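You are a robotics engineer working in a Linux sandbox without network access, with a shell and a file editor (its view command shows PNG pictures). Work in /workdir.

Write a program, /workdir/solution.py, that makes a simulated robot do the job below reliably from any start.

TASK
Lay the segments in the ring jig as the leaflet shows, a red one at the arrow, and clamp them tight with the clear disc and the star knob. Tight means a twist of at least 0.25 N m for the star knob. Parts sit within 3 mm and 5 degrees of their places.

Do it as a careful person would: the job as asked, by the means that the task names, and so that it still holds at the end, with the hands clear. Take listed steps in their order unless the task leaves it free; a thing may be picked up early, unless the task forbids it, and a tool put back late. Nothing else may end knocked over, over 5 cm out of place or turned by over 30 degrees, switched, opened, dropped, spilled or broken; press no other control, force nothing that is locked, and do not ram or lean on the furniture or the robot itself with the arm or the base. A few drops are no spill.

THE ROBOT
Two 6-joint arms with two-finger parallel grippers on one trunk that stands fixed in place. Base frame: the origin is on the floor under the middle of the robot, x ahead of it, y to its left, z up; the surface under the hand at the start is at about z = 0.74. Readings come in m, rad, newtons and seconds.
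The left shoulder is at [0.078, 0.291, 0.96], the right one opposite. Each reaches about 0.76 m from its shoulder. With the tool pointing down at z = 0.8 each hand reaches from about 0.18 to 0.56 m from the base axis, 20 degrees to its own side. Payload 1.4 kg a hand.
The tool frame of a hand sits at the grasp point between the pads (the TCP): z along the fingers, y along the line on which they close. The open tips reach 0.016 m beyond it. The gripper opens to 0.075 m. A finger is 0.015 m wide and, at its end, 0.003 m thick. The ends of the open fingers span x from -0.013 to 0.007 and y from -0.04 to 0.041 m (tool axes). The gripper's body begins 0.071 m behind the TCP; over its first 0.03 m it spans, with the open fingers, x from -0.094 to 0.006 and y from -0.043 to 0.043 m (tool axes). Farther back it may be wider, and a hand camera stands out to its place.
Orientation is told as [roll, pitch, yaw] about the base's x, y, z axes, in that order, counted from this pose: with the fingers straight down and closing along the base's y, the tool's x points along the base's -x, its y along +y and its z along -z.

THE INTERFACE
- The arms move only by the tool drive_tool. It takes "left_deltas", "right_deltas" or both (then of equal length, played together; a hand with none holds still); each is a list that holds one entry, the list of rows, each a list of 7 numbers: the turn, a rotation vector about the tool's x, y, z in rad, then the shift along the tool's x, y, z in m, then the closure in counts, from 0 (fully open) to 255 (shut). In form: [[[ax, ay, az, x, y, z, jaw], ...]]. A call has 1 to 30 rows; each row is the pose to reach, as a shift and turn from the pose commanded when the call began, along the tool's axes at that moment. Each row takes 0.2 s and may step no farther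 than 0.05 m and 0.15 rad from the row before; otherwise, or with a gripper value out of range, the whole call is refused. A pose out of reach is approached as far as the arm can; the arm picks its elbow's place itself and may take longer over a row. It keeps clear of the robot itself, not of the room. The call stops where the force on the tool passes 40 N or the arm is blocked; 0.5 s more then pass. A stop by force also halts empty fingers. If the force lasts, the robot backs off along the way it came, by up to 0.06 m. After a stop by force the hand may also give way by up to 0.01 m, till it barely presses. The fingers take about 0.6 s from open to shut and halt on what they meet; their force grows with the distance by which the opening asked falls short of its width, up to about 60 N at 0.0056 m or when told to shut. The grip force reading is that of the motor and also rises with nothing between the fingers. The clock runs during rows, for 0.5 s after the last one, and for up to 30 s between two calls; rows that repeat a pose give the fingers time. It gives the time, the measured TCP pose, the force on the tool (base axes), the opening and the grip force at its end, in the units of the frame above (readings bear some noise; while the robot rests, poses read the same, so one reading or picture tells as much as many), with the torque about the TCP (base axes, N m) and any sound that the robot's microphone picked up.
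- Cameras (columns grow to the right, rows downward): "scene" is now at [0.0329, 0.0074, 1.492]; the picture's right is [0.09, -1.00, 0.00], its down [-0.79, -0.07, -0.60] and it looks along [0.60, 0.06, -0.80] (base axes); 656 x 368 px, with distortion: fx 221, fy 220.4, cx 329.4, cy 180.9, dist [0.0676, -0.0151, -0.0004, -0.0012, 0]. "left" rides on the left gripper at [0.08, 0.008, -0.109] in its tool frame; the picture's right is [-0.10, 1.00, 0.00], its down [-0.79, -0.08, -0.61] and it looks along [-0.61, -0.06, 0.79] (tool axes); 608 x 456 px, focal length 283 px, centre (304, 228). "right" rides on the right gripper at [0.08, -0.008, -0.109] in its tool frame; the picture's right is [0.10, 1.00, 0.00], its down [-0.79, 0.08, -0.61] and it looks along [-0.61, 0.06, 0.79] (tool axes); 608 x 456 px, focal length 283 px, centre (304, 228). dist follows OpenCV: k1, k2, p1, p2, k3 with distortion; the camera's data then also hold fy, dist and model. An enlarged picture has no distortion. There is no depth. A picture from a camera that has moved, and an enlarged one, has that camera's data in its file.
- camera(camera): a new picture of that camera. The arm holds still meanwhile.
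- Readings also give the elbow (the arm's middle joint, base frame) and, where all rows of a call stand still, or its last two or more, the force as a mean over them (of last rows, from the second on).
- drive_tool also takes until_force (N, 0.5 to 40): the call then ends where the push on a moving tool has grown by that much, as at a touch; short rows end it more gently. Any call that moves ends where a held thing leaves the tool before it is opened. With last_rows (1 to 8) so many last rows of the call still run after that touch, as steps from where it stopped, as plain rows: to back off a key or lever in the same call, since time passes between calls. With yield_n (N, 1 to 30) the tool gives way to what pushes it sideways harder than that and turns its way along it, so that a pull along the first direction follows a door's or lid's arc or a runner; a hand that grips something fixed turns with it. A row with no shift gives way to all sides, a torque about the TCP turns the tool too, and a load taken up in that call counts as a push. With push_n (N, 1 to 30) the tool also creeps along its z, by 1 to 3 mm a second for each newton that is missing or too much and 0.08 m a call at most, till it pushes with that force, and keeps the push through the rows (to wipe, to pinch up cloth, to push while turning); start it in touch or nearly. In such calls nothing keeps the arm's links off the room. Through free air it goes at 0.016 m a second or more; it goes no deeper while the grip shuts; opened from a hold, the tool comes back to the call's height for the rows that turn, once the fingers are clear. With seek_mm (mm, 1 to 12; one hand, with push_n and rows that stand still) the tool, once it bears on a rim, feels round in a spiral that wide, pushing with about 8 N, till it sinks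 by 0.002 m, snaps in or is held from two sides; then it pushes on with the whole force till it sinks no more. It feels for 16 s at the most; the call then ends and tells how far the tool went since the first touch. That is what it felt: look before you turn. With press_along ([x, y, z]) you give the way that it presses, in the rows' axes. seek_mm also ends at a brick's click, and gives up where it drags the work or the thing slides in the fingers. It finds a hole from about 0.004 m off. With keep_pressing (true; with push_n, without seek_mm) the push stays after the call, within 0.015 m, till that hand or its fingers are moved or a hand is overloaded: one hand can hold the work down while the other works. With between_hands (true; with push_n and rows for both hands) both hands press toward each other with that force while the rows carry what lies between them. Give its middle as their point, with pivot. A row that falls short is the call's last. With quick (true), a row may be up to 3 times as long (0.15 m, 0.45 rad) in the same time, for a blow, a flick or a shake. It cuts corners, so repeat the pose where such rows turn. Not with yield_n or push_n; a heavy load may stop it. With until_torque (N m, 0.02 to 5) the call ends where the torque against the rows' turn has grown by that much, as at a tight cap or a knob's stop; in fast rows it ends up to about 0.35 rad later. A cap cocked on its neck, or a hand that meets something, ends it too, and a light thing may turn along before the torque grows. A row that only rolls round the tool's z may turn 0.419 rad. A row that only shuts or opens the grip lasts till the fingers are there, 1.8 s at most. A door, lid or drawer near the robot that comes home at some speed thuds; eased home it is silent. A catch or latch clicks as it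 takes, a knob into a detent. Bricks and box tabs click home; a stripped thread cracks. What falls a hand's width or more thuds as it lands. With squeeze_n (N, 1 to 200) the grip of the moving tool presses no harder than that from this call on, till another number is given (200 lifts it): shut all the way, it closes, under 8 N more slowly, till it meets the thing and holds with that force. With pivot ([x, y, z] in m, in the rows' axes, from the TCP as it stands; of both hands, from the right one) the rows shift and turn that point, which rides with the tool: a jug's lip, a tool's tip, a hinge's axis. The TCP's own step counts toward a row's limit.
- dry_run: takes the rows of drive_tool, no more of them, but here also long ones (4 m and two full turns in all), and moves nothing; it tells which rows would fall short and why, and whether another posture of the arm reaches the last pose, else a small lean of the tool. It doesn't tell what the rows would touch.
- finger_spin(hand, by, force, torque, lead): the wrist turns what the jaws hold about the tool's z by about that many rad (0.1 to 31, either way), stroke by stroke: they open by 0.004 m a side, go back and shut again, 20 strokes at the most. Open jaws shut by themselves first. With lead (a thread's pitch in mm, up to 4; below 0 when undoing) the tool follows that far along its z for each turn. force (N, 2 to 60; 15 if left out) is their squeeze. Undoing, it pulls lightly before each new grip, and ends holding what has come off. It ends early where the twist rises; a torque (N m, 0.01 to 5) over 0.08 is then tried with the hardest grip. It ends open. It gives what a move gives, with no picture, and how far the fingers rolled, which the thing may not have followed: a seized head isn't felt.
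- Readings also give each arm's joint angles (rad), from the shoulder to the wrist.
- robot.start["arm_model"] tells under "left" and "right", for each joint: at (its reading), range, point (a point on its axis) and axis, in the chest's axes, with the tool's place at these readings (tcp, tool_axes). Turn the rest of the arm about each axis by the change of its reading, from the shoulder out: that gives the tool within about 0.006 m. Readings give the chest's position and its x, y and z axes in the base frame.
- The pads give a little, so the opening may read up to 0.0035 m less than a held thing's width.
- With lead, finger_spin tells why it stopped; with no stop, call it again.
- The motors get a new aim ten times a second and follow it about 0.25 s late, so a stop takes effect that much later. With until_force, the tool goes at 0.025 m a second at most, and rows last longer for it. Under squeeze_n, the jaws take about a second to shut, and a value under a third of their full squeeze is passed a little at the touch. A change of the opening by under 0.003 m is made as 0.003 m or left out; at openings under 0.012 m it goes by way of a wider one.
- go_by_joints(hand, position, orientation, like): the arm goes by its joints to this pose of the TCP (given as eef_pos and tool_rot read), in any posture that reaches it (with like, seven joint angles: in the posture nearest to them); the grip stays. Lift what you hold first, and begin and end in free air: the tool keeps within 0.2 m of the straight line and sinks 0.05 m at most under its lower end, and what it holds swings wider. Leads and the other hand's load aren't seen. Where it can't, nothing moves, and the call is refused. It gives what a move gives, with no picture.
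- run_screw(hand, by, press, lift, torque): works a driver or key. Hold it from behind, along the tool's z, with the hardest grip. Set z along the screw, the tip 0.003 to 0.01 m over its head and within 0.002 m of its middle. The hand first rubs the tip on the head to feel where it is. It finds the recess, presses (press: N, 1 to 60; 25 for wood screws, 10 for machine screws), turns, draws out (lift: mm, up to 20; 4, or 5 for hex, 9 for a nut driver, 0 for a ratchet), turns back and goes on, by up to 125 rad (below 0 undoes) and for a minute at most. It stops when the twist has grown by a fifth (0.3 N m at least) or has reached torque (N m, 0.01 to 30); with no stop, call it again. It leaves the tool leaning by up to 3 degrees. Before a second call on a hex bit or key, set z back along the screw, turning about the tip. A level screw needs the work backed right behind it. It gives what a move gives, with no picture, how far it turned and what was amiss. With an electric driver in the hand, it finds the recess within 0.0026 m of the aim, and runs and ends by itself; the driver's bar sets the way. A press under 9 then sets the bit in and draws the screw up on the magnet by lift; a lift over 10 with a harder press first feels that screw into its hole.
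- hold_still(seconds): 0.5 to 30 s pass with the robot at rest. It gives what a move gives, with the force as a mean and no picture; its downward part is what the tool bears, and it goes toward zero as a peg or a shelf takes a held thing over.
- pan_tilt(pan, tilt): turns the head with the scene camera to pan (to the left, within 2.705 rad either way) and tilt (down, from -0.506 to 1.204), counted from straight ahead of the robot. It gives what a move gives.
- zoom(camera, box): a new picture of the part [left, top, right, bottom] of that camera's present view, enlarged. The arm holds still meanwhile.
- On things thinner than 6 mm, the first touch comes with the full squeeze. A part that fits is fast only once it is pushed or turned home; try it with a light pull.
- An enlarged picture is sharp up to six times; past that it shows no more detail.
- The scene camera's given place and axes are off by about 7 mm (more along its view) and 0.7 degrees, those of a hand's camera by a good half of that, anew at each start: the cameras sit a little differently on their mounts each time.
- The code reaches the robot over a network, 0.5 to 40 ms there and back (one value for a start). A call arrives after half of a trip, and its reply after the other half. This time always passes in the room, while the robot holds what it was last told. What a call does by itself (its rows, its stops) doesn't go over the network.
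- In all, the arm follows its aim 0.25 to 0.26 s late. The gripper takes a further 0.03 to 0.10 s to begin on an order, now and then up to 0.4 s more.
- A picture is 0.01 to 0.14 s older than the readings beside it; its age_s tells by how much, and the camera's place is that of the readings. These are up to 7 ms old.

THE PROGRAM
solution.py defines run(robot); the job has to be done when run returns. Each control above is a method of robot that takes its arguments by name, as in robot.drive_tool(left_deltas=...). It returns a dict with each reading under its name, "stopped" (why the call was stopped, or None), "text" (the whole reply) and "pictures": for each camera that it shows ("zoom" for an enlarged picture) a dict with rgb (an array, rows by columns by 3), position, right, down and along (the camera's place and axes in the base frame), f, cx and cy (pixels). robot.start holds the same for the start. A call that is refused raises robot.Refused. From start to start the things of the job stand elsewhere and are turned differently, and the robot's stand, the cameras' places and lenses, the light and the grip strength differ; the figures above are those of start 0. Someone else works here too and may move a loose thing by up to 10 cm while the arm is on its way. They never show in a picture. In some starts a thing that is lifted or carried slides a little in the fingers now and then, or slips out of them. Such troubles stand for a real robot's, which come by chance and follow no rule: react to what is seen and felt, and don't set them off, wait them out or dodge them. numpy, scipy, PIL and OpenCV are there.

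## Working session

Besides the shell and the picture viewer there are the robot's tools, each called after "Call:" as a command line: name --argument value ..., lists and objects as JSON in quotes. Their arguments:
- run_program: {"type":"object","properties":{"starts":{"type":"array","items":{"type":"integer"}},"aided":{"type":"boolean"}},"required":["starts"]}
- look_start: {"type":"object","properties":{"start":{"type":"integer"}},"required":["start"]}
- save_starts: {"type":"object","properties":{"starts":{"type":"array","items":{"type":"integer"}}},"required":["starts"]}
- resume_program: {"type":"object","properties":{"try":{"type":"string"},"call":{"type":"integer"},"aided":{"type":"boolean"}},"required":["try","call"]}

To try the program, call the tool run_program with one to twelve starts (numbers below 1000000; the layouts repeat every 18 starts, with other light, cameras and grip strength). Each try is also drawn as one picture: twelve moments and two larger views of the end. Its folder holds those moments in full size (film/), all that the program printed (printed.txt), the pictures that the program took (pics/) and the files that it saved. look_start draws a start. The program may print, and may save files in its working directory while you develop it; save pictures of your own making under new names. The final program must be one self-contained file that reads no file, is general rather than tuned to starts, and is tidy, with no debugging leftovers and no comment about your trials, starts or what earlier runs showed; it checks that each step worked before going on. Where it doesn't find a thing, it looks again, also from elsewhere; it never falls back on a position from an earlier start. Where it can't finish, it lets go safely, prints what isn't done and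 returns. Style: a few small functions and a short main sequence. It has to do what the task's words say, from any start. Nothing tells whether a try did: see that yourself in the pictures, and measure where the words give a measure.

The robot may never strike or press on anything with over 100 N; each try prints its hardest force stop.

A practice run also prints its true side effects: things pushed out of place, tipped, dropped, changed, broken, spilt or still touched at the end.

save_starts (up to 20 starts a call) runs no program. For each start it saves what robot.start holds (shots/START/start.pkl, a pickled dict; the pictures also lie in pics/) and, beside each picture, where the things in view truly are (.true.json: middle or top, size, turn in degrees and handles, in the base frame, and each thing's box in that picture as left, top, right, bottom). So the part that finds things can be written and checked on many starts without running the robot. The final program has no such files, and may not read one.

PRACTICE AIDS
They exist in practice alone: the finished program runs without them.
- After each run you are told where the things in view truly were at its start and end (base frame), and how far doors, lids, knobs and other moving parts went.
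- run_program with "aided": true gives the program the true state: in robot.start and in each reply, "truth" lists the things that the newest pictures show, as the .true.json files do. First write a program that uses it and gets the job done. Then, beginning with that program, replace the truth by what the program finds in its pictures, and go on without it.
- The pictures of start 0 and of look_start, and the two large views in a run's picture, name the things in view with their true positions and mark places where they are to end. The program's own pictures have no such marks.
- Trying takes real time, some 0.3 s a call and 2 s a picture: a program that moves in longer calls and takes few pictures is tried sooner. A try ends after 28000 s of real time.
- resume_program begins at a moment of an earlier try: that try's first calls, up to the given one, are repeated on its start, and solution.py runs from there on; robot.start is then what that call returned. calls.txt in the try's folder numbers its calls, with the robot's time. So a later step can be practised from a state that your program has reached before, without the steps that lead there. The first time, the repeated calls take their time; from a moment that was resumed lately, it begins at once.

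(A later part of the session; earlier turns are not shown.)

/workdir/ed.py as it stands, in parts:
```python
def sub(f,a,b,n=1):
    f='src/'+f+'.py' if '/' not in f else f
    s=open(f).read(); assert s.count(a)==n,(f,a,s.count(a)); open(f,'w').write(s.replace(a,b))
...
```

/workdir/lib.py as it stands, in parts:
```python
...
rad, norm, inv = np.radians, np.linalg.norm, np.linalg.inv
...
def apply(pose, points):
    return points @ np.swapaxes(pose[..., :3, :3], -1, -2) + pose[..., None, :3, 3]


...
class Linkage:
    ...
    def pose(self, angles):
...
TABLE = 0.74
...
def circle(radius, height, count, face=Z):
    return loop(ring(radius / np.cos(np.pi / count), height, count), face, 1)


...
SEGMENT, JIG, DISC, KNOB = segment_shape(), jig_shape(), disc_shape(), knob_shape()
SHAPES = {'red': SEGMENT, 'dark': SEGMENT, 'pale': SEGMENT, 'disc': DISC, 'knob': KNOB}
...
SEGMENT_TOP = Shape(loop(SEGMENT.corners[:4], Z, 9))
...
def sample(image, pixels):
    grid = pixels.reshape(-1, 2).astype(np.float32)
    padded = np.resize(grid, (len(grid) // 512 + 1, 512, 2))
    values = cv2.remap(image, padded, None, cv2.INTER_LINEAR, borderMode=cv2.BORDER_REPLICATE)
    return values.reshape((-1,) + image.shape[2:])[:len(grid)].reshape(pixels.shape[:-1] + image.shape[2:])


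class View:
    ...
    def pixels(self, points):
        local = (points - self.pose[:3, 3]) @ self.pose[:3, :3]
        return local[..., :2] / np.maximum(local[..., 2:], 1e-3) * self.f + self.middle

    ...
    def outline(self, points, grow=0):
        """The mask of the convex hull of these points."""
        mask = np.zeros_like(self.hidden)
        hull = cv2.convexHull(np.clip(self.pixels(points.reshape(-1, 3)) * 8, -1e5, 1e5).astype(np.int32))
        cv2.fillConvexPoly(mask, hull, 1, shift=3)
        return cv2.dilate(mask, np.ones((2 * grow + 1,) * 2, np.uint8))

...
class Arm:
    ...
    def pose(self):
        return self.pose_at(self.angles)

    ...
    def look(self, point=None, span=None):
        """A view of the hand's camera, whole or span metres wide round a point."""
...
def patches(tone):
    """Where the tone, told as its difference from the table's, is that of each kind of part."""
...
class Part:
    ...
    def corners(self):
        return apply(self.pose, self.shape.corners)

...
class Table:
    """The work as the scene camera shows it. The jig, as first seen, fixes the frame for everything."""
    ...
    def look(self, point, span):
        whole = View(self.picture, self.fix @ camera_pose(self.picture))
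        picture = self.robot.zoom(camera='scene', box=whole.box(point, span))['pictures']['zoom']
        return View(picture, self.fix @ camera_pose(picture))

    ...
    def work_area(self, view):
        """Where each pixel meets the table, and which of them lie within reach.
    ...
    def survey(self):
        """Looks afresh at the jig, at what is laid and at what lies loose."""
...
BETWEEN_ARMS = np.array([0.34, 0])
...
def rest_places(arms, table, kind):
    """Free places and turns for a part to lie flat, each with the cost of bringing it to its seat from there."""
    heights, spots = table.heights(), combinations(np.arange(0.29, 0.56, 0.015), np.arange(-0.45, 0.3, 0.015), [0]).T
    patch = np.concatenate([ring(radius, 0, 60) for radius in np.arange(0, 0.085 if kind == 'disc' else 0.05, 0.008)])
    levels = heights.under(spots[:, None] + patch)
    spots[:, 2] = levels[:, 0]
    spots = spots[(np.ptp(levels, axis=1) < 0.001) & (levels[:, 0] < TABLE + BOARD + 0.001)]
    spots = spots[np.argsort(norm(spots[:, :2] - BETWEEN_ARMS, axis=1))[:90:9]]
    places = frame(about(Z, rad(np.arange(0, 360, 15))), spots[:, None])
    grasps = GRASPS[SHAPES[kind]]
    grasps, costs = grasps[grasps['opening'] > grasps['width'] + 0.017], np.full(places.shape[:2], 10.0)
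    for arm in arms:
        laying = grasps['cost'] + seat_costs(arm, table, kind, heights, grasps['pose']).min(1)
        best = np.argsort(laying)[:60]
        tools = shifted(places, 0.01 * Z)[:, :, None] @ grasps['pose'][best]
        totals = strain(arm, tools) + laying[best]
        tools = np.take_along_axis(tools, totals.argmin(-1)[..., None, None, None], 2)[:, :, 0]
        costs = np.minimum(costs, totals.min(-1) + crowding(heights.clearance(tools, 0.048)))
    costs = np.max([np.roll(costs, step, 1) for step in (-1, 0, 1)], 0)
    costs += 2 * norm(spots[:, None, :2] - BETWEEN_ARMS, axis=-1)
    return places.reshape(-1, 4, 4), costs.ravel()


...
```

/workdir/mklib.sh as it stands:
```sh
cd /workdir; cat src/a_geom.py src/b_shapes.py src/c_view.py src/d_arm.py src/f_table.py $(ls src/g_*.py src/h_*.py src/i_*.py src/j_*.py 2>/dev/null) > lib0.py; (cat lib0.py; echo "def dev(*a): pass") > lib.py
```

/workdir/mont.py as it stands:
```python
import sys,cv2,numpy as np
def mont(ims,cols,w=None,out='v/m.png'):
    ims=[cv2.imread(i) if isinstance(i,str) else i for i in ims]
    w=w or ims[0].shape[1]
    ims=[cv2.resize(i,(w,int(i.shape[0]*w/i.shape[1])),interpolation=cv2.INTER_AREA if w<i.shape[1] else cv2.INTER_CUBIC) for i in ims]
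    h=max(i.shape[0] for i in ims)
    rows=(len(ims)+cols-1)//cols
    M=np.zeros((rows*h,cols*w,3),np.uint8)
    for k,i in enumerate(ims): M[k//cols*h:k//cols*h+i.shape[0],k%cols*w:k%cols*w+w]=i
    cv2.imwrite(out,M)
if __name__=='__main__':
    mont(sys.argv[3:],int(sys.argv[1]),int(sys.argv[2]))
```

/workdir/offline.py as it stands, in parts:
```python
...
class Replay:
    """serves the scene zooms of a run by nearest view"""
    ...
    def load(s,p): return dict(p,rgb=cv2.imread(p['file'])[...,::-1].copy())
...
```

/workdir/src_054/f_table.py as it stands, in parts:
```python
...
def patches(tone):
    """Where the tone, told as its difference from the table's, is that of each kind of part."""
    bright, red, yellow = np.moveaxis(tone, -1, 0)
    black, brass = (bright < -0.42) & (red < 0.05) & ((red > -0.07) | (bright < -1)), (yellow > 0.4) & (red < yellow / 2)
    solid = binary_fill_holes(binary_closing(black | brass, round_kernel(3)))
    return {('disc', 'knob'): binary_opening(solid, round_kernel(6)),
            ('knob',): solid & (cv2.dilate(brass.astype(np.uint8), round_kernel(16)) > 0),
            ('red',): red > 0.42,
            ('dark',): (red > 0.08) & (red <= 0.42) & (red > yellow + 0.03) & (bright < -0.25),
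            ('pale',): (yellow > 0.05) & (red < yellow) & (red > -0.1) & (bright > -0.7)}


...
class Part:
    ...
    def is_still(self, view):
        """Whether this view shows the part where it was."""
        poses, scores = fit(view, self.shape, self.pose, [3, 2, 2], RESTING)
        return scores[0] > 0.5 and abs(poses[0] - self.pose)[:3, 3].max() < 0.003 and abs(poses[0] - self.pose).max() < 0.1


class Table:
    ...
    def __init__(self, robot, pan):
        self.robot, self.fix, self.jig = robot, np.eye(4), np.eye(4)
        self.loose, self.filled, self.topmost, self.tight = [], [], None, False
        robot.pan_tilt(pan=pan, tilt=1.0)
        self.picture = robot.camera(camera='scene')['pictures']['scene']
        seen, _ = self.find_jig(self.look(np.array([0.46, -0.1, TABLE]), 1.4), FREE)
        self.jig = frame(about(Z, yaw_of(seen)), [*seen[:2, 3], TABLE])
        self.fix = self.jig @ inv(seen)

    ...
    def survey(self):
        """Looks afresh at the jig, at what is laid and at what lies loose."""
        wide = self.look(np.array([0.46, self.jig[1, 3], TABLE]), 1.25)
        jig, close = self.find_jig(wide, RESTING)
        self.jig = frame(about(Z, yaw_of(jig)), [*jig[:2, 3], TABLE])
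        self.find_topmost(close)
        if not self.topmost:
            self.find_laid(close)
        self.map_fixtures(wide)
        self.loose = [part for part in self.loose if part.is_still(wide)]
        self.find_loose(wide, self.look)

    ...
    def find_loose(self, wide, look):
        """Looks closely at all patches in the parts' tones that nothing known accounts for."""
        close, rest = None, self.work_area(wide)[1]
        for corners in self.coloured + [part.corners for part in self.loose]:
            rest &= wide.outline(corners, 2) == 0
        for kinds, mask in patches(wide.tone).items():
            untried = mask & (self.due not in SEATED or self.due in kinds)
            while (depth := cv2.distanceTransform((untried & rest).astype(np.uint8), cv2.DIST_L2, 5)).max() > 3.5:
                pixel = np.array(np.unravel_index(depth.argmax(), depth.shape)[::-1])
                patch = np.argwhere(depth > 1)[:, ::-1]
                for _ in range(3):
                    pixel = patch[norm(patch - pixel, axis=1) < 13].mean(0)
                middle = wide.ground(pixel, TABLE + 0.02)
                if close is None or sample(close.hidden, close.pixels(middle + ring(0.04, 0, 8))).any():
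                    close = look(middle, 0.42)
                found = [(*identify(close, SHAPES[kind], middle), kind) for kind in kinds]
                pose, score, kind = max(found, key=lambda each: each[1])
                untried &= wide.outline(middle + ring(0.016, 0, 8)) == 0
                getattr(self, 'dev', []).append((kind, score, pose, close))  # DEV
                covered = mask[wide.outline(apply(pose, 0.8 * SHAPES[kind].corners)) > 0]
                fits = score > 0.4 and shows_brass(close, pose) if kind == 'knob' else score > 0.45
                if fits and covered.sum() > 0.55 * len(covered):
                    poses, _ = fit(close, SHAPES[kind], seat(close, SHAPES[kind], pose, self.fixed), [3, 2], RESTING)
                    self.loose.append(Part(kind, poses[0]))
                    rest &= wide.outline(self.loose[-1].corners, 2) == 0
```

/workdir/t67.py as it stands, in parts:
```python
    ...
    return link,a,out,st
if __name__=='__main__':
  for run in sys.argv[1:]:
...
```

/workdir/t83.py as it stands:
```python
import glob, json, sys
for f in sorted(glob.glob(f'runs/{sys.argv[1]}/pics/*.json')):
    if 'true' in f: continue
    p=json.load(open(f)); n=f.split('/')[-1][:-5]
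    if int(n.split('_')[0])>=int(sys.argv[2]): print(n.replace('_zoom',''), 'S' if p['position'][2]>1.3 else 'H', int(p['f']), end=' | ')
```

```bash
cd /workdir; sh mklib.sh; python3 t83.py 054_start133 440 | head -c 2500; echo; python3 mont.py 2 1300 runs/054_start133/pics/459_zoom.png runs/054_start133/pics/461_zoom.png runs/054_start133/pics/481_zoom.png runs/054_start133/pics/483_zoom.png runs/054_start133/pics/503_zoom.png runs/054_start133/pics/505_zoom.png
```

```text
443 H 558 | 450 H 413 | 459 S 469 | 460 S 1497 | 461 S 1213 | 465 H 616 | 472 H 418 | 481 S 469 | 482 S 1497 | 483 S 1213 | 487 H 491 | 493 H 414 | 503 S 469 | 504 S 1497 | 505 S 1213 | 509_left H 282 | 511 H 588 | 519 H 580 | 523 H 596 | 527 S 469 | 528 S 1497 | 529 S 1213 | 533 H 573 | 544 S 469 | 545 S 1497 | 546 S 1214 | 550 H 537 | 554 S 469 | 555 S 1497 | 556 S 1224 | 560 H 538 | 564 S 469 | 565 S 1497 | 566 S 1213 | 571 H 517 | 575 S 469 | 576 S 1497 | 577 S 1224 | 581 H 620 | 585 S 469 | 586 S 1497 | 587 S 1224 | 591 H 540 | 596 S 469 | 597 S 1497 | 598 S 1214 | 602 H 602 | 606 S 469 | 607 S 1497 | 608 S 1213 | 612 H 565 | 
```

View /workdir/v/m.png

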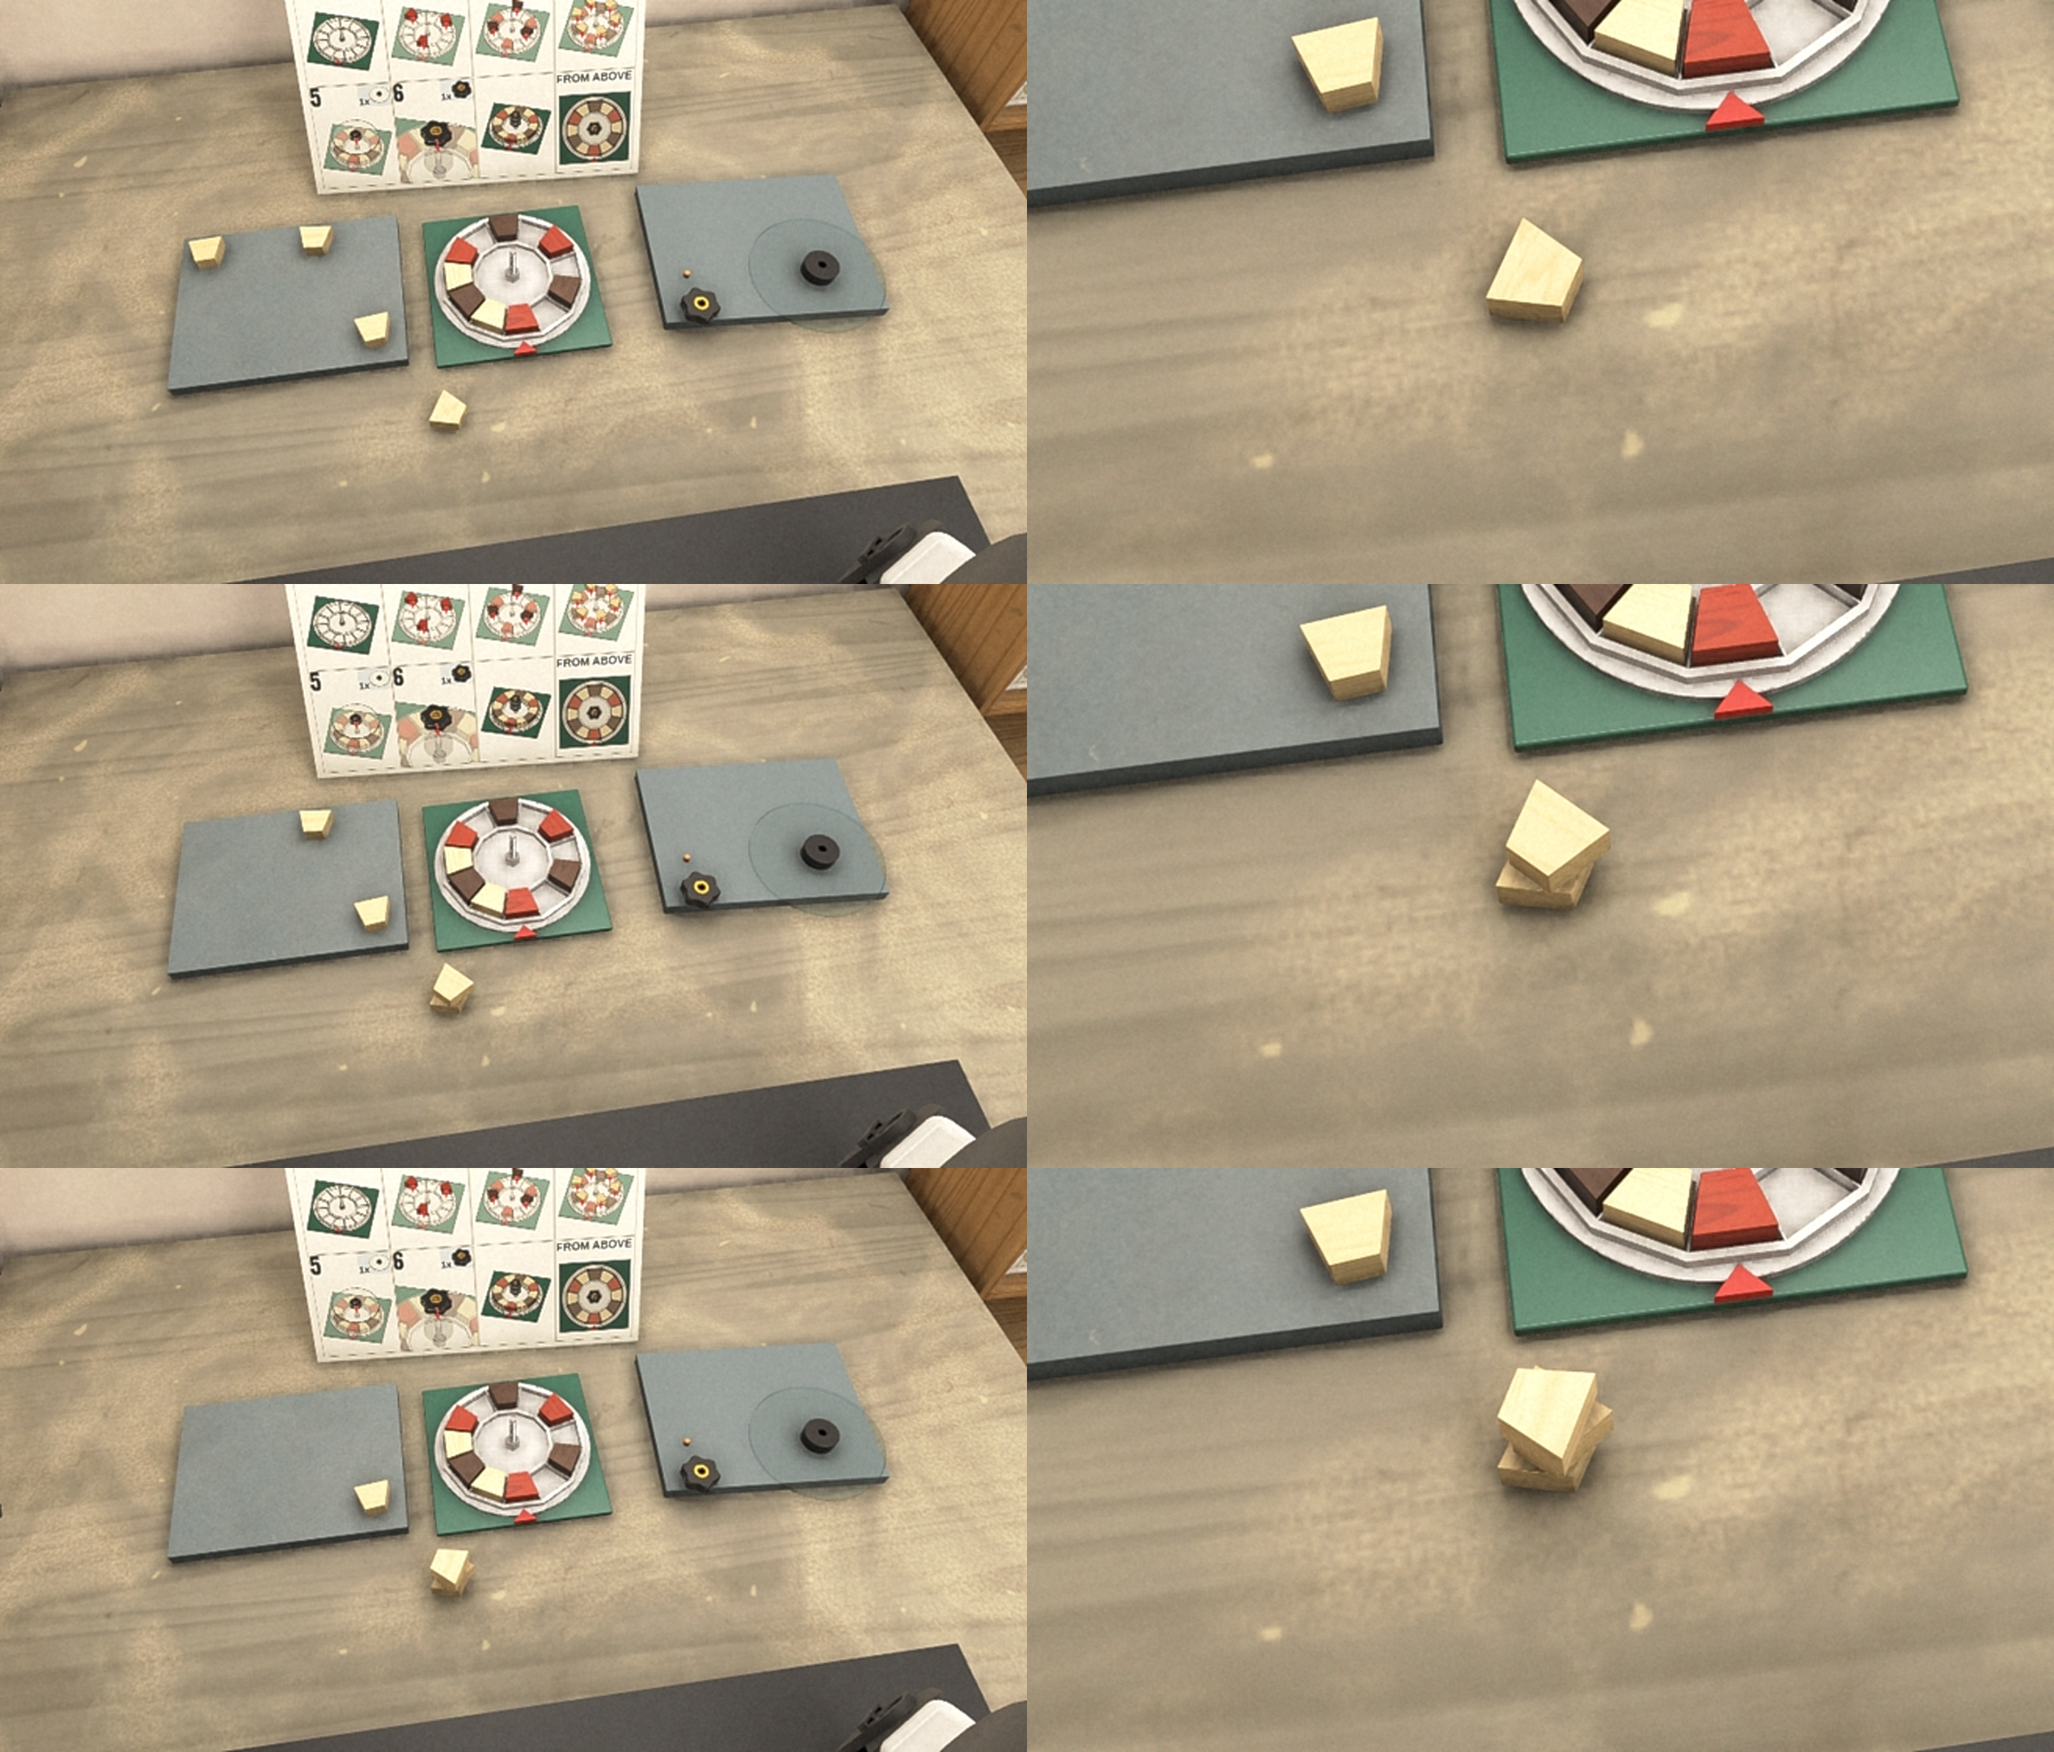

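```bash
cd /workdir; cat > t84.py <<'E'
from offline import *
r=Replay('054_start133'); r.since=0
T=Table(r,-0.15)
T.filled=[]
for since in (459,481,503):
    r.since=since; T.dev=[]; T.loose=[]
    T.survey(); T.loose=[]; T.dev=[]; T.survey()
    print(since,T.filled,[(p.kind,p.pose[:3,3].round(3).tolist()) for p in T.loose])
    wide=T.look(np.array([0.46,T.jig[1,3],TABLE]),1.25); T.work_area(wide)
    mask=patches(wide.tone)[('pale',)]
    for k,s,p,c in T.dev:
        if p[0,3]<0.37 and abs(p[1,3])<0.05:
            o=wide.outline(apply(p,0.8*SHAPES[k].corners))>0
            print('  ',k,round(float(s),2),p[:3,3].round(3),'covered',mask[o].mean().round(2),'tone',np.percentile(wide.tone[o],[10,50,90],axis=0).round(3).tolist())
    for p in T.loose:
        if p.kind=='pale':
            o=wide.outline(apply(p.pose,0.8*SEGMENT.corners))>0
            print('  known',p.pose[:3,3].round(3),'covered',mask[o].mean().round(2),np.percentile(wide.tone[o],[10,50,90],axis=0).round(3).tolist())
    if since==459: cv2.imwrite('v/m.png',np.vstack([wide.rgb[...,::-1],np.dstack([mask*255]*3).astype(np.uint8)]))
E
python3 t84.py
```

```text
459 [0, 2, 4, 6, 8, 9, 10, 11] [('knob', [0.394, -0.294, 0.769]), ('disc', [0.423, -0.448, 0.769]), ('pale', [0.554, 0.263, 0.768])]
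   pale 0.71 [ 0.315 -0.     0.76 ] covered 0.49 tone [[-0.167, -0.068, 0.03], [0.347, -0.054, 0.049], [0.363, 0.028, 0.122]]
  known [0.554 0.263 0.768] covered 1.0 [[-0.348, -0.036, 0.095], [0.3, -0.022, 0.111], [0.319, 0.063, 0.165]]
481 [0, 2, 4, 6, 8, 9, 10, 11] [('disc', [0.423, -0.448, 0.769]), ('knob', [0.394, -0.294, 0.769])]
   pale 0.44 [ 0.316 -0.001  0.76 ] covered 0.64 tone [[-0.442, -0.068, 0.03], [-0.02, 0.039, 0.107], [0.367, 0.094, 0.183]]
503 [0, 2, 4, 6, 8, 9, 10, 11] [('disc', [0.423, -0.448, 0.769]), ('knob', [0.394, -0.294, 0.77])]
   pale 0.44 [ 0.317 -0.002  0.76 ] covered 0.64 tone [[-0.457, -0.084, 0.009], [-0.096, 0.062, 0.132], [0.388, 0.102, 0.187]]
   pale 0.4 [ 0.316 -0.022  0.76 ] covered 0.55 tone [[-0.319, -0.002, 0.0], [-0.13, 0.046, 0.066], [0.008, 0.083, 0.162]]
```

```bash
cd /workdir; cat > t85.py <<'E'
from offline import *
import os,sys
from multiprocessing import Pool
runs={}
for d in sorted(os.listdir('runs')):
    if '_start' in d and int(d[:3])>=26 and os.path.isdir(f'runs/{d}/pics') and len(os.listdir(f'runs/{d}/pics'))>60: runs.setdefault(d.split('start')[1],d)
def one(d):
    try:
        r=Replay(d); r.since=0
        T=Table(r,-0.15); T.survey()
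        wide=T.look(np.array([0.46,T.jig[1,3],TABLE]),1.25); raw=wide.tone.copy(); places,area=T.work_area(wide)
        table=(raw-wide.tone)[100,100]
        plate=np.median(sample(wide.tone,wide.pixels(apply(T.pockets,SEGMENT_TOP.points*[.6,.6,0]-0.01*Z))).reshape(-1,3),0)
        pale=[p for p in T.loose if p.kind=='pale']
        tops=np.concatenate([wide.tone[wide.outline(apply(p.pose,(SEGMENT.corners*[.7,.7,1])[p.corners[:,2]>p.pose[2,3]]))>0] for p in pale])
        bare=area&(places[...,0]<0.36)&(places[...,0]>0.26)
        return d,table,plate,len(pale),np.percentile(tops,[10,50],axis=0),np.percentile(wide.tone[bare],[50,99],axis=0)
    except Exception as e: return d,repr(e)
if __name__=='__main__':
    with Pool(4) as p: out=p.map(one,list(runs.values()))
    pickle.dump(out,open('tones.pkl','wb'))
    np.set_printoptions(precision=2,suppress=True,floatmode='fixed')
    good=[o for o in out if len(o)>2]
    print(len(out),len(good),[o for o in out if len(o)==2][:5])
    good.sort(key=lambda o:o[4][0,2])
    for o in good[:14]+good[-8:]: print(o[0],'table',o[1],'plate',o[2],o[3],'pale10',o[4][0],'pale50',o[4][1],'bare99',o[5][1])
E
nproc; time python3 t85.py
```

```text
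2
78 78 []
054_start130 table [5.03 0.07 0.14] plate [ 0.38 -0.06 -0.13] 4 pale10 [ 0.18 -0.01  0.04] pale50 [ 0.35 -0.01  0.07] bare99 [0.27 0.02 0.03]
027_start40 table [4.88 0.11 0.19] plate [ 0.37 -0.07 -0.14] 4 pale10 [ 0.17 -0.03  0.04] pale50 [ 0.34 -0.02  0.07] bare99 [0.31 0.02 0.02]
047_start122 table [5.00 0.04 0.11] plate [ 0.38 -0.04 -0.12] 6 pale10 [0.25 0.00 0.05] pale50 [0.36 0.01 0.08] bare99 [0.31 0.06 0.05]
034_start103 table [5.14 0.07 0.18] plate [ 0.37 -0.05 -0.14] 4 pale10 [ 0.29 -0.04  0.05] pale50 [ 0.33 -0.03  0.07] bare99 [0.29 0.02 0.02]
054_start133 table [5.13 0.10 0.19] plate [ 0.39 -0.07 -0.15] 3 pale10 [ 0.31 -0.06  0.05] pale50 [ 0.33 -0.05  0.08] bare99 [0.21 0.02 0.02]
033_start78 table [5.11 0.08 0.17] plate [ 0.39 -0.06 -0.14] 5 pale10 [ 0.27 -0.04  0.05] pale50 [ 0.35 -0.03  0.07] bare99 [0.32 0.02 0.04]
028_start64 table [4.86 0.06 0.13] plate [ 0.38 -0.05 -0.13] 6 pale10 [ 0.31 -0.01  0.05] pale50 [ 0.35 -0.00  0.07] bare99 [0.29 0.02 0.02]
027_start48 table [4.99 0.09 0.15] plate [ 0.39 -0.06 -0.13] 6 pale10 [ 0.30 -0.02  0.05] pale50 [ 0.35 -0.01  0.08] bare99 [0.25 0.02 0.03]
047_start113 table [5.01 0.05 0.15] plate [ 0.38 -0.05 -0.13] 6 pale10 [0.30 0.00 0.06] pale50 [0.35 0.01 0.08] bare99 [0.31 0.02 0.06]
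033_start87 table [5.09 0.08 0.14] plate [ 0.38 -0.05 -0.13] 6 pale10 [ 0.30 -0.01  0.06] pale50 [0.34 0.00 0.08] bare99 [0.30 0.02 0.06]
028_start68 table [5.00 0.01 0.06] plate [ 0.37 -0.04 -0.10] 6 pale10 [0.23 0.02 0.06] pale50 [0.36 0.03 0.08] bare99 [0.29 0.01 0.02]
044_start210 table [4.98 0.06 0.13] plate [ 0.36 -0.04 -0.11] 5 pale10 [0.29 0.01 0.06] pale50 [0.34 0.02 0.08] bare99 [0.31 0.02 0.05]
027_start37 table [5.00 0.04 0.06] plate [ 0.37 -0.05 -0.11] 5 pale10 [ 0.18 -0.00  0.06] pale50 [0.37 0.01 0.08] bare99 [0.32 0.02 0.07]
054_start139 table [4.94 0.06 0.11] plate [ 0.39 -0.04 -0.12] 6 pale10 [0.33 0.01 0.06] pale50 [0.38 0.01 0.08] bare99 [0.28 0.01 0.02]
047_start117 table [4.81 0.10 0.18] plate [ 0.44 -0.05 -0.13] 6 pale10 [0.33 0.03 0.12] pale50 [0.41 0.04 0.14] bare99 [0.33 0.03 0.05]
033_start82 table [4.89 0.07 0.15] plate [ 0.43 -0.05 -0.13] 6 pale10 [0.36 0.02 0.12] pale50 [0.40 0.03 0.14] bare99 [0.35 0.02 0.02]
033_start72 table [4.83 0.06 0.13] plate [ 0.42 -0.05 -0.12] 6 pale10 [0.35 0.03 0.12] pale50 [0.38 0.04 0.14] bare99 [0.37 0.04 0.10]
054_start136 table [5.03 0.07 0.13] plate [ 0.43 -0.05 -0.12] 5 pale10 [ 0.35 -0.00  0.12] pale50 [0.40 0.02 0.14] bare99 [0.34 0.02 0.02]
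047_start119 table [4.68 0.03 0.12] plate [ 0.43 -0.05 -0.12] 6 pale10 [0.37 0.03 0.12] pale50 [0.41 0.04 0.14] bare99 [0.32 0.02 0.02]
054_start134 table [4.75 0.06 0.12] plate [ 0.42 -0.04 -0.12] 6 pale10 [0.35 0.03 0.12] pale50 [0.39 0.04 0.14] bare99 [0.33 0.01 0.02]
028_start66 table [4.82 0.04 0.11] plate [ 0.41 -0.04 -0.12] 4 pale10 [0.31 0.04 0.12] pale50 [0.40 0.05 0.14] bare99 [0.29 0.44 0.11]
034_start106 table [4.83 0.09 0.12] plate [ 0.42 -0.05 -0.12] 6 pale10 [0.35 0.03 0.12] pale50 [0.39 0.04 0.14] bare99 [0.35 0.02 0.02]
real	7m5.171s
user	13m39.864s
sys	0m4.811s
```

```bash
cd /workdir; cat > t86.py <<'E'
from offline import *
import os,sys
from multiprocessing import Pool
runs=[o[0] for o in pickle.load(open('tones.pkl','rb'))]
def one(d):
    r=Replay(d); r.since=0
    T=Table(r,-0.15); T.survey()
    wide=T.look(np.array([0.46,T.jig[1,3],TABLE]),1.25); area=T.work_area(wide)[1]
    rest=area.copy()
    for c in T.coloured+[p.corners for p in T.loose]: rest&=wide.outline(c,2)==0
    pale=[wide.outline(apply(p.pose,0.8*SEGMENT.corners))>0 for p in T.loose if p.kind=='pale']
    others=[wide.outline(apply(p.pose,0.8*SEGMENT.corners))>0 for p in T.loose if p.kind in('red','dark')]
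    T.robot=None
    return d,wide.tone.astype(np.float16),rest,[wide.tone[m] for m in pale],[wide.tone[m] for m in others]
if __name__=='__main__':
    with Pool(2) as p: out=p.map(one,runs)
    pickle.dump(out,open('wides.pkl','wb'))
E
time python3 t86.py
```

```text
real	6m44.185s
user	13m5.806s
sys	0m4.361s
```

```bash
cd /workdir; cat > t87.py <<'E'
from lib import *
import pickle
D=pickle.load(open('wides.pkl','rb'))
def mask(t,f):
    b,r,y=np.moveaxis(t.astype(np.float32),-1,0)
    return (y>f(b))&(r<np.maximum(y,0.05 if f is not old else -9))&(r>-0.1)&(b>-0.7)
old=lambda b:0.05
for name,f in [('old',old),('.085-.2b',lambda b:np.minimum(.05,.085-.2*b)),('.1-.25b',lambda b:np.minimum(.05,.1-.25*b)),('.15-.5b cap0',lambda b:np.clip(.15-.5*b,0,.05)),('.2-.6b cap0',lambda b:np.clip(.2-.6*b,0,.05)),('.075-.15b',lambda b:np.minimum(.05,.075-.15*b))]:
    seeds=[];cov=[];oth=[]
    for d,tone,rest,pale,others in D:
        m=(mask(tone,f)&rest).astype(np.uint8); n=0
        while (depth:=cv2.distanceTransform(m,cv2.DIST_L2,5)).max()>3.5 and n<200:
            y,x=np.unravel_index(depth.argmax(),depth.shape); cv2.circle(m,(int(x),int(y)),9,0,-1); n+=1
        seeds.append(n); cov+=[mask(t,f).mean() for t in pale]; oth+=[mask(t,f).mean() for t in others]
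    print(name,'false seeds mean %.1f'%np.mean(seeds),np.sort(seeds)[-8:],'cover',np.sort(cov)[:8].round(2),'others',np.sort(oth)[-3:].round(2))
E
python3 t87.py
```

```text
old false seeds mean 0.1 [0 0 0 0 0 1 1 2] cover [0.65 0.66 0.68 0.69 0.72 0.75 0.75 0.76] others [0. 0. 0.]
.085-.2b false seeds mean 0.2 [1 1 1 2 2 2 2 3] cover [0.7  0.83 0.95 0.96 0.97 0.98 0.98 0.98] others [0. 0. 0.]
.1-.25b false seeds mean 0.3 [2 2 2 2 2 2 2 3] cover [0.7  0.83 0.95 0.96 0.97 0.98 0.98 0.98] others [0. 0. 0.]
.15-.5b cap0 false seeds mean 6.8 [20 22 22 26 29 29 33 40] cover [0.7  0.83 0.95 0.96 0.97 0.98 0.98 0.98] others [0. 0. 0.]
.2-.6b cap0 false seeds mean 1.8 [ 6  7  8  8  9 10 13 23] cover [0.7  0.83 0.95 0.96 0.97 0.98 0.98 0.98] others [0. 0. 0.]
.075-.15b false seeds mean 0.2 [1 1 1 2 2 2 2 3] cover [0.7  0.83 0.95 0.96 0.97 0.97 0.97 0.98] others [0. 0. 0.]
```

```bash
cd /workdir; cat >> t87.py <<'E'
f=lambda b:np.minimum(.05,.085-.2*b)
for d,tone,rest,pale,others in D:
    for t in pale:
        if mask(t,f).mean()<0.9: print(d,mask(t,f).mean(),np.percentile(t.astype(float),[5,25,50,75,95],axis=0).round(2).T.tolist())
print('lowest red',np.sort([np.percentile(t[:,1].astype(float),10) for *_,pale,_ in D for t in pale])[:6])
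E
python3 t87.py | tail -3; cat final.sh; cat ed.py
```

```text
026_start29 0.7008928571428571 [[-0.4, -0.3, 0.27, 0.39, 0.41], [-0.1, -0.03, 0.0, 0.01, 0.06], [-0.12, 0.02, 0.09, 0.11, 0.16]]
028_start54 0.8266666666666667 [[-0.4, -0.24, 0.22, 0.38, 0.39], [-0.0, 0.01, 0.02, 0.04, 0.08], [0.02, 0.09, 0.12, 0.13, 0.18]]
lowest red [-0.08395214 -0.06796708 -0.0569344  -0.05019407 -0.04992929 -0.04740491]
cd /workdir; sh mklib.sh; grep -v "# DEV$" lib0.py > solution.py; python3 -c "import ast;ast.parse(open('solution.py').read())"
def sub(f,a,b,n=1):
    f='src/'+f+'.py' if '/' not in f else f
    s=open(f).read(); assert s.count(a)==n,(f,a,s.count(a)); open(f,'w').write(s.replace(a,b))
def cut(f,a,b,new):
    f='src/'+f+'.py'
    s=open(f).read(); i=s.index(a); j=s.index(b,i) if b else len(s); open(f,'w').write(s[:i]+new+s[j:])
```

```bash
cd /workdir; python3 - <<'E'
from ed import *
sub('f_table',"""    solid = binary_fill_holes(""","""    light_wood = yellow > np.minimum(0.05, 0.085 - 0.2 * bright)
    solid = binary_fill_holes(""")
sub('f_table',"""(yellow > 0.05) & (red < yellow) & (red > -0.1) & (bright > -0.7)}""","""light_wood & (red < np.maximum(yellow, 0.05)) & (red > -0.14) & (bright > -0.7)}""")
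sub('f_table',"""        self.loose, self.filled, self.topmost, self.tight = [], [], None, False""","""        self.loose, self.unclear, self.filled, self.topmost, self.tight = [], [], [], None, False""")
sub('f_table',"""        self.loose = [part for part in self.loose if part.is_still(wide)]
""","""        self.loose, self.unclear = [part for part in self.loose if part.is_still(wide)], []
""")
sub('f_table',"""that nothing known accounts for.\"\"\"""","""that nothing known accounts for.
        Those that no part fits are noted as unclear.\"\"\"""")
sub('f_table',"""                    rest &= wide.outline(self.loose[-1].corners, 2) == 0
""","""                    rest &= wide.outline(self.loose[-1].corners, 2) == 0
                else:
                    self.unclear.append(middle)
""")
sub('h_plan',"""    spots = spots[np.argsort(norm(spots[:, :2] - BETWEEN_ARMS""","""    for middle in table.unclear:
        spots = spots[norm(spots - middle, axis=1) > 0.03 + norm(patch[-1])]
    spots = spots[np.argsort(norm(spots[:, :2] - BETWEEN_ARMS""")
E
tail -c 400 src/f_table.py; sh mklib.sh; python3 t84.py; sed -i 's/&(r>-0.1)&/\&(r>-0.14)\&/' t87.py; python3 t87.py | sed -n 2p
```

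```text
 score > 0.45
                if fits and covered.sum() > 0.55 * len(covered):
                    poses, _ = fit(close, SHAPES[kind], seat(close, SHAPES[kind], pose, self.fixed), [3, 2], RESTING)
                    self.loose.append(Part(kind, poses[0]))
                    rest &= wide.outline(self.loose[-1].corners, 2) == 0
                else:
                    self.unclear.append(middle)
459 [0, 2, 4, 6, 8, 9, 10, 11] [('knob', [0.394, -0.294, 0.769]), ('disc', [0.423, -0.448, 0.769]), ('pale', [0.554, 0.263, 0.768]), ('pale', [0.42, 0.072, 0.768]), ('pale', [0.553, 0.135, 0.768]), ('pale', [0.319, -0.0, 0.75])]
   pale 0.71 [ 0.315 -0.     0.76 ] covered 0.99 tone [[-0.167, -0.068, 0.03], [0.347, -0.054, 0.049], [0.363, 0.028, 0.122]]
  known [0.554 0.263 0.768] covered 1.0 [[-0.348, -0.036, 0.095], [0.3, -0.022, 0.111], [0.319, 0.063, 0.165]]
  known [0.42  0.072 0.768] covered 1.0 [[-0.274, -0.072, 0.036], [0.354, -0.064, 0.048], [0.364, 0.047, 0.132]]
  known [0.553 0.135 0.768] covered 1.0 [[-0.518, -0.074, 0.041], [0.332, -0.053, 0.067], [0.362, 0.055, 0.141]]
  known [ 0.319 -0.     0.75 ] covered 0.99 [[-0.124, -0.068, 0.03], [0.348, -0.054, 0.048], [0.363, 0.019, 0.12]]
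481 [0, 2, 4, 6, 8, 9, 10, 11] [('disc', [0.423, -0.448, 0.769]), ('knob', [0.394, -0.294, 0.769]), ('pale', [0.33, -0.003, 0.75]), ('pale', [0.42, 0.072, 0.768]), ('pale', [0.553, 0.135, 0.768])]
   pale 0.69 [ 0.326 -0.003  0.76 ] covered 1.0 tone [[-0.073, -0.07, 0.029], [0.359, -0.061, 0.042], [0.368, 0.038, 0.152]]
  known [ 0.33  -0.003  0.75 ] covered 1.0 [[-0.089, -0.069, 0.029], [0.358, -0.061, 0.043], [0.368, 0.04, 0.155]]
  known [0.42  0.072 0.768] covered 1.0 [[-0.282, -0.071, 0.035], [0.357, -0.064, 0.046], [0.367, 0.051, 0.132]]
  known [0.553 0.135 0.768] covered 1.0 [[-0.506, -0.07, 0.041], [0.337, -0.054, 0.069], [0.363, 0.054, 0.148]]
503 [0, 2, 4, 6, 8, 9, 10, 11] [('disc', [0.423, -0.448, 0.769]), ('knob', [0.394, -0.294, 0.77]), ('pale', [0.42, 0.072, 0.768]), ('pale', [0.33, -0.008, 0.759])]
   pale 0.45 [ 0.317 -0.002  0.76 ] covered 0.9 tone [[-0.457, -0.084, 0.009], [-0.096, 0.062, 0.132], [0.388, 0.102, 0.187]]
   pale 0.47 [ 0.33  -0.008  0.76 ] covered 0.73 tone [[-0.062, -0.087, 0.001], [0.37, -0.072, 0.024], [0.391, 0.077, 0.153]]
  known [0.42  0.072 0.768] covered 1.0 [[-0.288, -0.071, 0.035], [0.355, -0.062, 0.049], [0.366, 0.047, 0.135]]
  known [ 0.33  -0.008  0.759] covered 0.73 [[-0.062, -0.087, 0.001], [0.37, -0.072, 0.024], [0.391, 0.077, 0.153]]
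.085-.2b false seeds mean 0.2 [1 1 1 2 2 2 2 3] cover [0.7  0.83 0.95 0.96 0.97 0.98 0.98 0.98] others [0. 0. 0.]
```

```bash
cd /workdir; sh final.sh; diff final_054.py solution.py; cp solution.py final_055.py; cp -r src src_055
```

```text
633a634
>     light_wood = yellow > np.minimum(0.05, 0.085 - 0.2 * bright)
639c640
<             ('pale',): (yellow > 0.05) & (red < yellow) & (red > -0.1) & (bright > -0.7)}
---
>             ('pale',): light_wood & (red < np.maximum(yellow, 0.05)) & (red > -0.14) & (bright > -0.7)}
725c726
<         self.loose, self.filled, self.topmost, self.tight = [], [], None, False
---
>         self.loose, self.unclear, self.filled, self.topmost, self.tight = [], [], [], None, False
806c807
<         self.loose = [part for part in self.loose if part.is_still(wide)]
---
>         self.loose, self.unclear = [part for part in self.loose if part.is_still(wide)], []
863c864,865
<         """Looks closely at all patches in the parts' tones that nothing known accounts for."""
---
>         """Looks closely at all patches in the parts' tones that nothing known accounts for.
>         Those that no part fits are noted as unclear."""
885a888,889
>                 else:
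>                     self.unclear.append(middle)
1045a1050,1051
>     for middle in table.unclear:
>         spots = spots[norm(spots - middle, axis=1) > 0.03 + norm(patch[-1])]
```

Call:
run_program --starts '[133]'

```text
start 133: the program ran to its end; ended at 1281 s after 917 calls; force stops 0; side effects: none; picture: runs/055_start133/film.png
truly, at the start (base frame, m): ring jig middle [0.48, -0.09, 0.775], turned -90.0 degrees; red wood segment middle [0.49, 0.138, 0.768], turned -96.0 degrees; pale wood segment middle [0.424, 0.266, 0.768], turned -86.0 degrees; dark wood segment middle [0.556, 0.202, 0.768], turned -90.0 degrees; pale wood segment middle [0.424, 0.074, 0.768], turned -83.0 degrees; red wood segment middle [0.424, 0.202, 0.768], turned -93.0 degrees; pale wood segment middle [0.556, 0.138, 0.768], turned -96.0 degrees; dark wood segment middle [0.49, 0.266, 0.768], turned -86.0 degrees; pale wood segment middle [0.49, 0.074, 0.768], turned -90.0 degrees; red wood segment middle [0.57, 0.06, 0.768], turned 83.0 degrees; pale wood segment middle [0.49, 0.202, 0.768], turned -93.0 degrees; dark wood segment middle [0.424, 0.138, 0.768], turned -96.0 degrees; pale wood segment middle [0.556, 0.266, 0.768], turned -86.0 degrees; press disc middle [0.432, -0.445, 0.769], turned -122.0 degrees; star knob middle [0.401, -0.292, 0.769], turned -117.0 degrees; segment board middle [0.49, 0.17, 0.749], turned -90.0 degrees
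truly, at the end (base frame, m): ring jig middle [0.48, -0.09, 0.775], turned -90.0 degrees; red wood segment middle [0.512, -0.036, 0.766], turned -30.0 degrees; pale wood segment middle [0.48, -0.027, 0.766], turned 0.0 degrees; dark wood segment middle [0.543, -0.09, 0.766], turned -90.0 degrees; pale wood segment middle [0.48, -0.154, 0.766], turned 180.0 degrees; red wood segment middle [0.417, -0.09, 0.766], turned 90.0 degrees; pale wood segment middle [0.535, -0.059, 0.766], turned -60.0 degrees; dark wood segment middle [0.449, -0.036, 0.766], turned 30.0 degrees; pale wood segment middle [0.425, -0.122, 0.766], turned 120.0 degrees; red wood segment middle [0.512, -0.145, 0.766], turned -150.0 degrees; pale wood segment middle [0.426, -0.059, 0.766], turned 61.0 degrees; dark wood segment middle [0.449, -0.145, 0.766], turned 151.0 degrees; pale wood segment middle [0.535, -0.121, 0.766], turned -120.0 degrees; press disc middle [0.48, -0.09, 0.787], turned 98.0 degrees; star knob middle [0.48, -0.09, 0.809], turned -99.0 degrees; segment board middle [0.49, 0.17, 0.749], turned -90.0 degrees
Done: the ring is laid and clamped.
```

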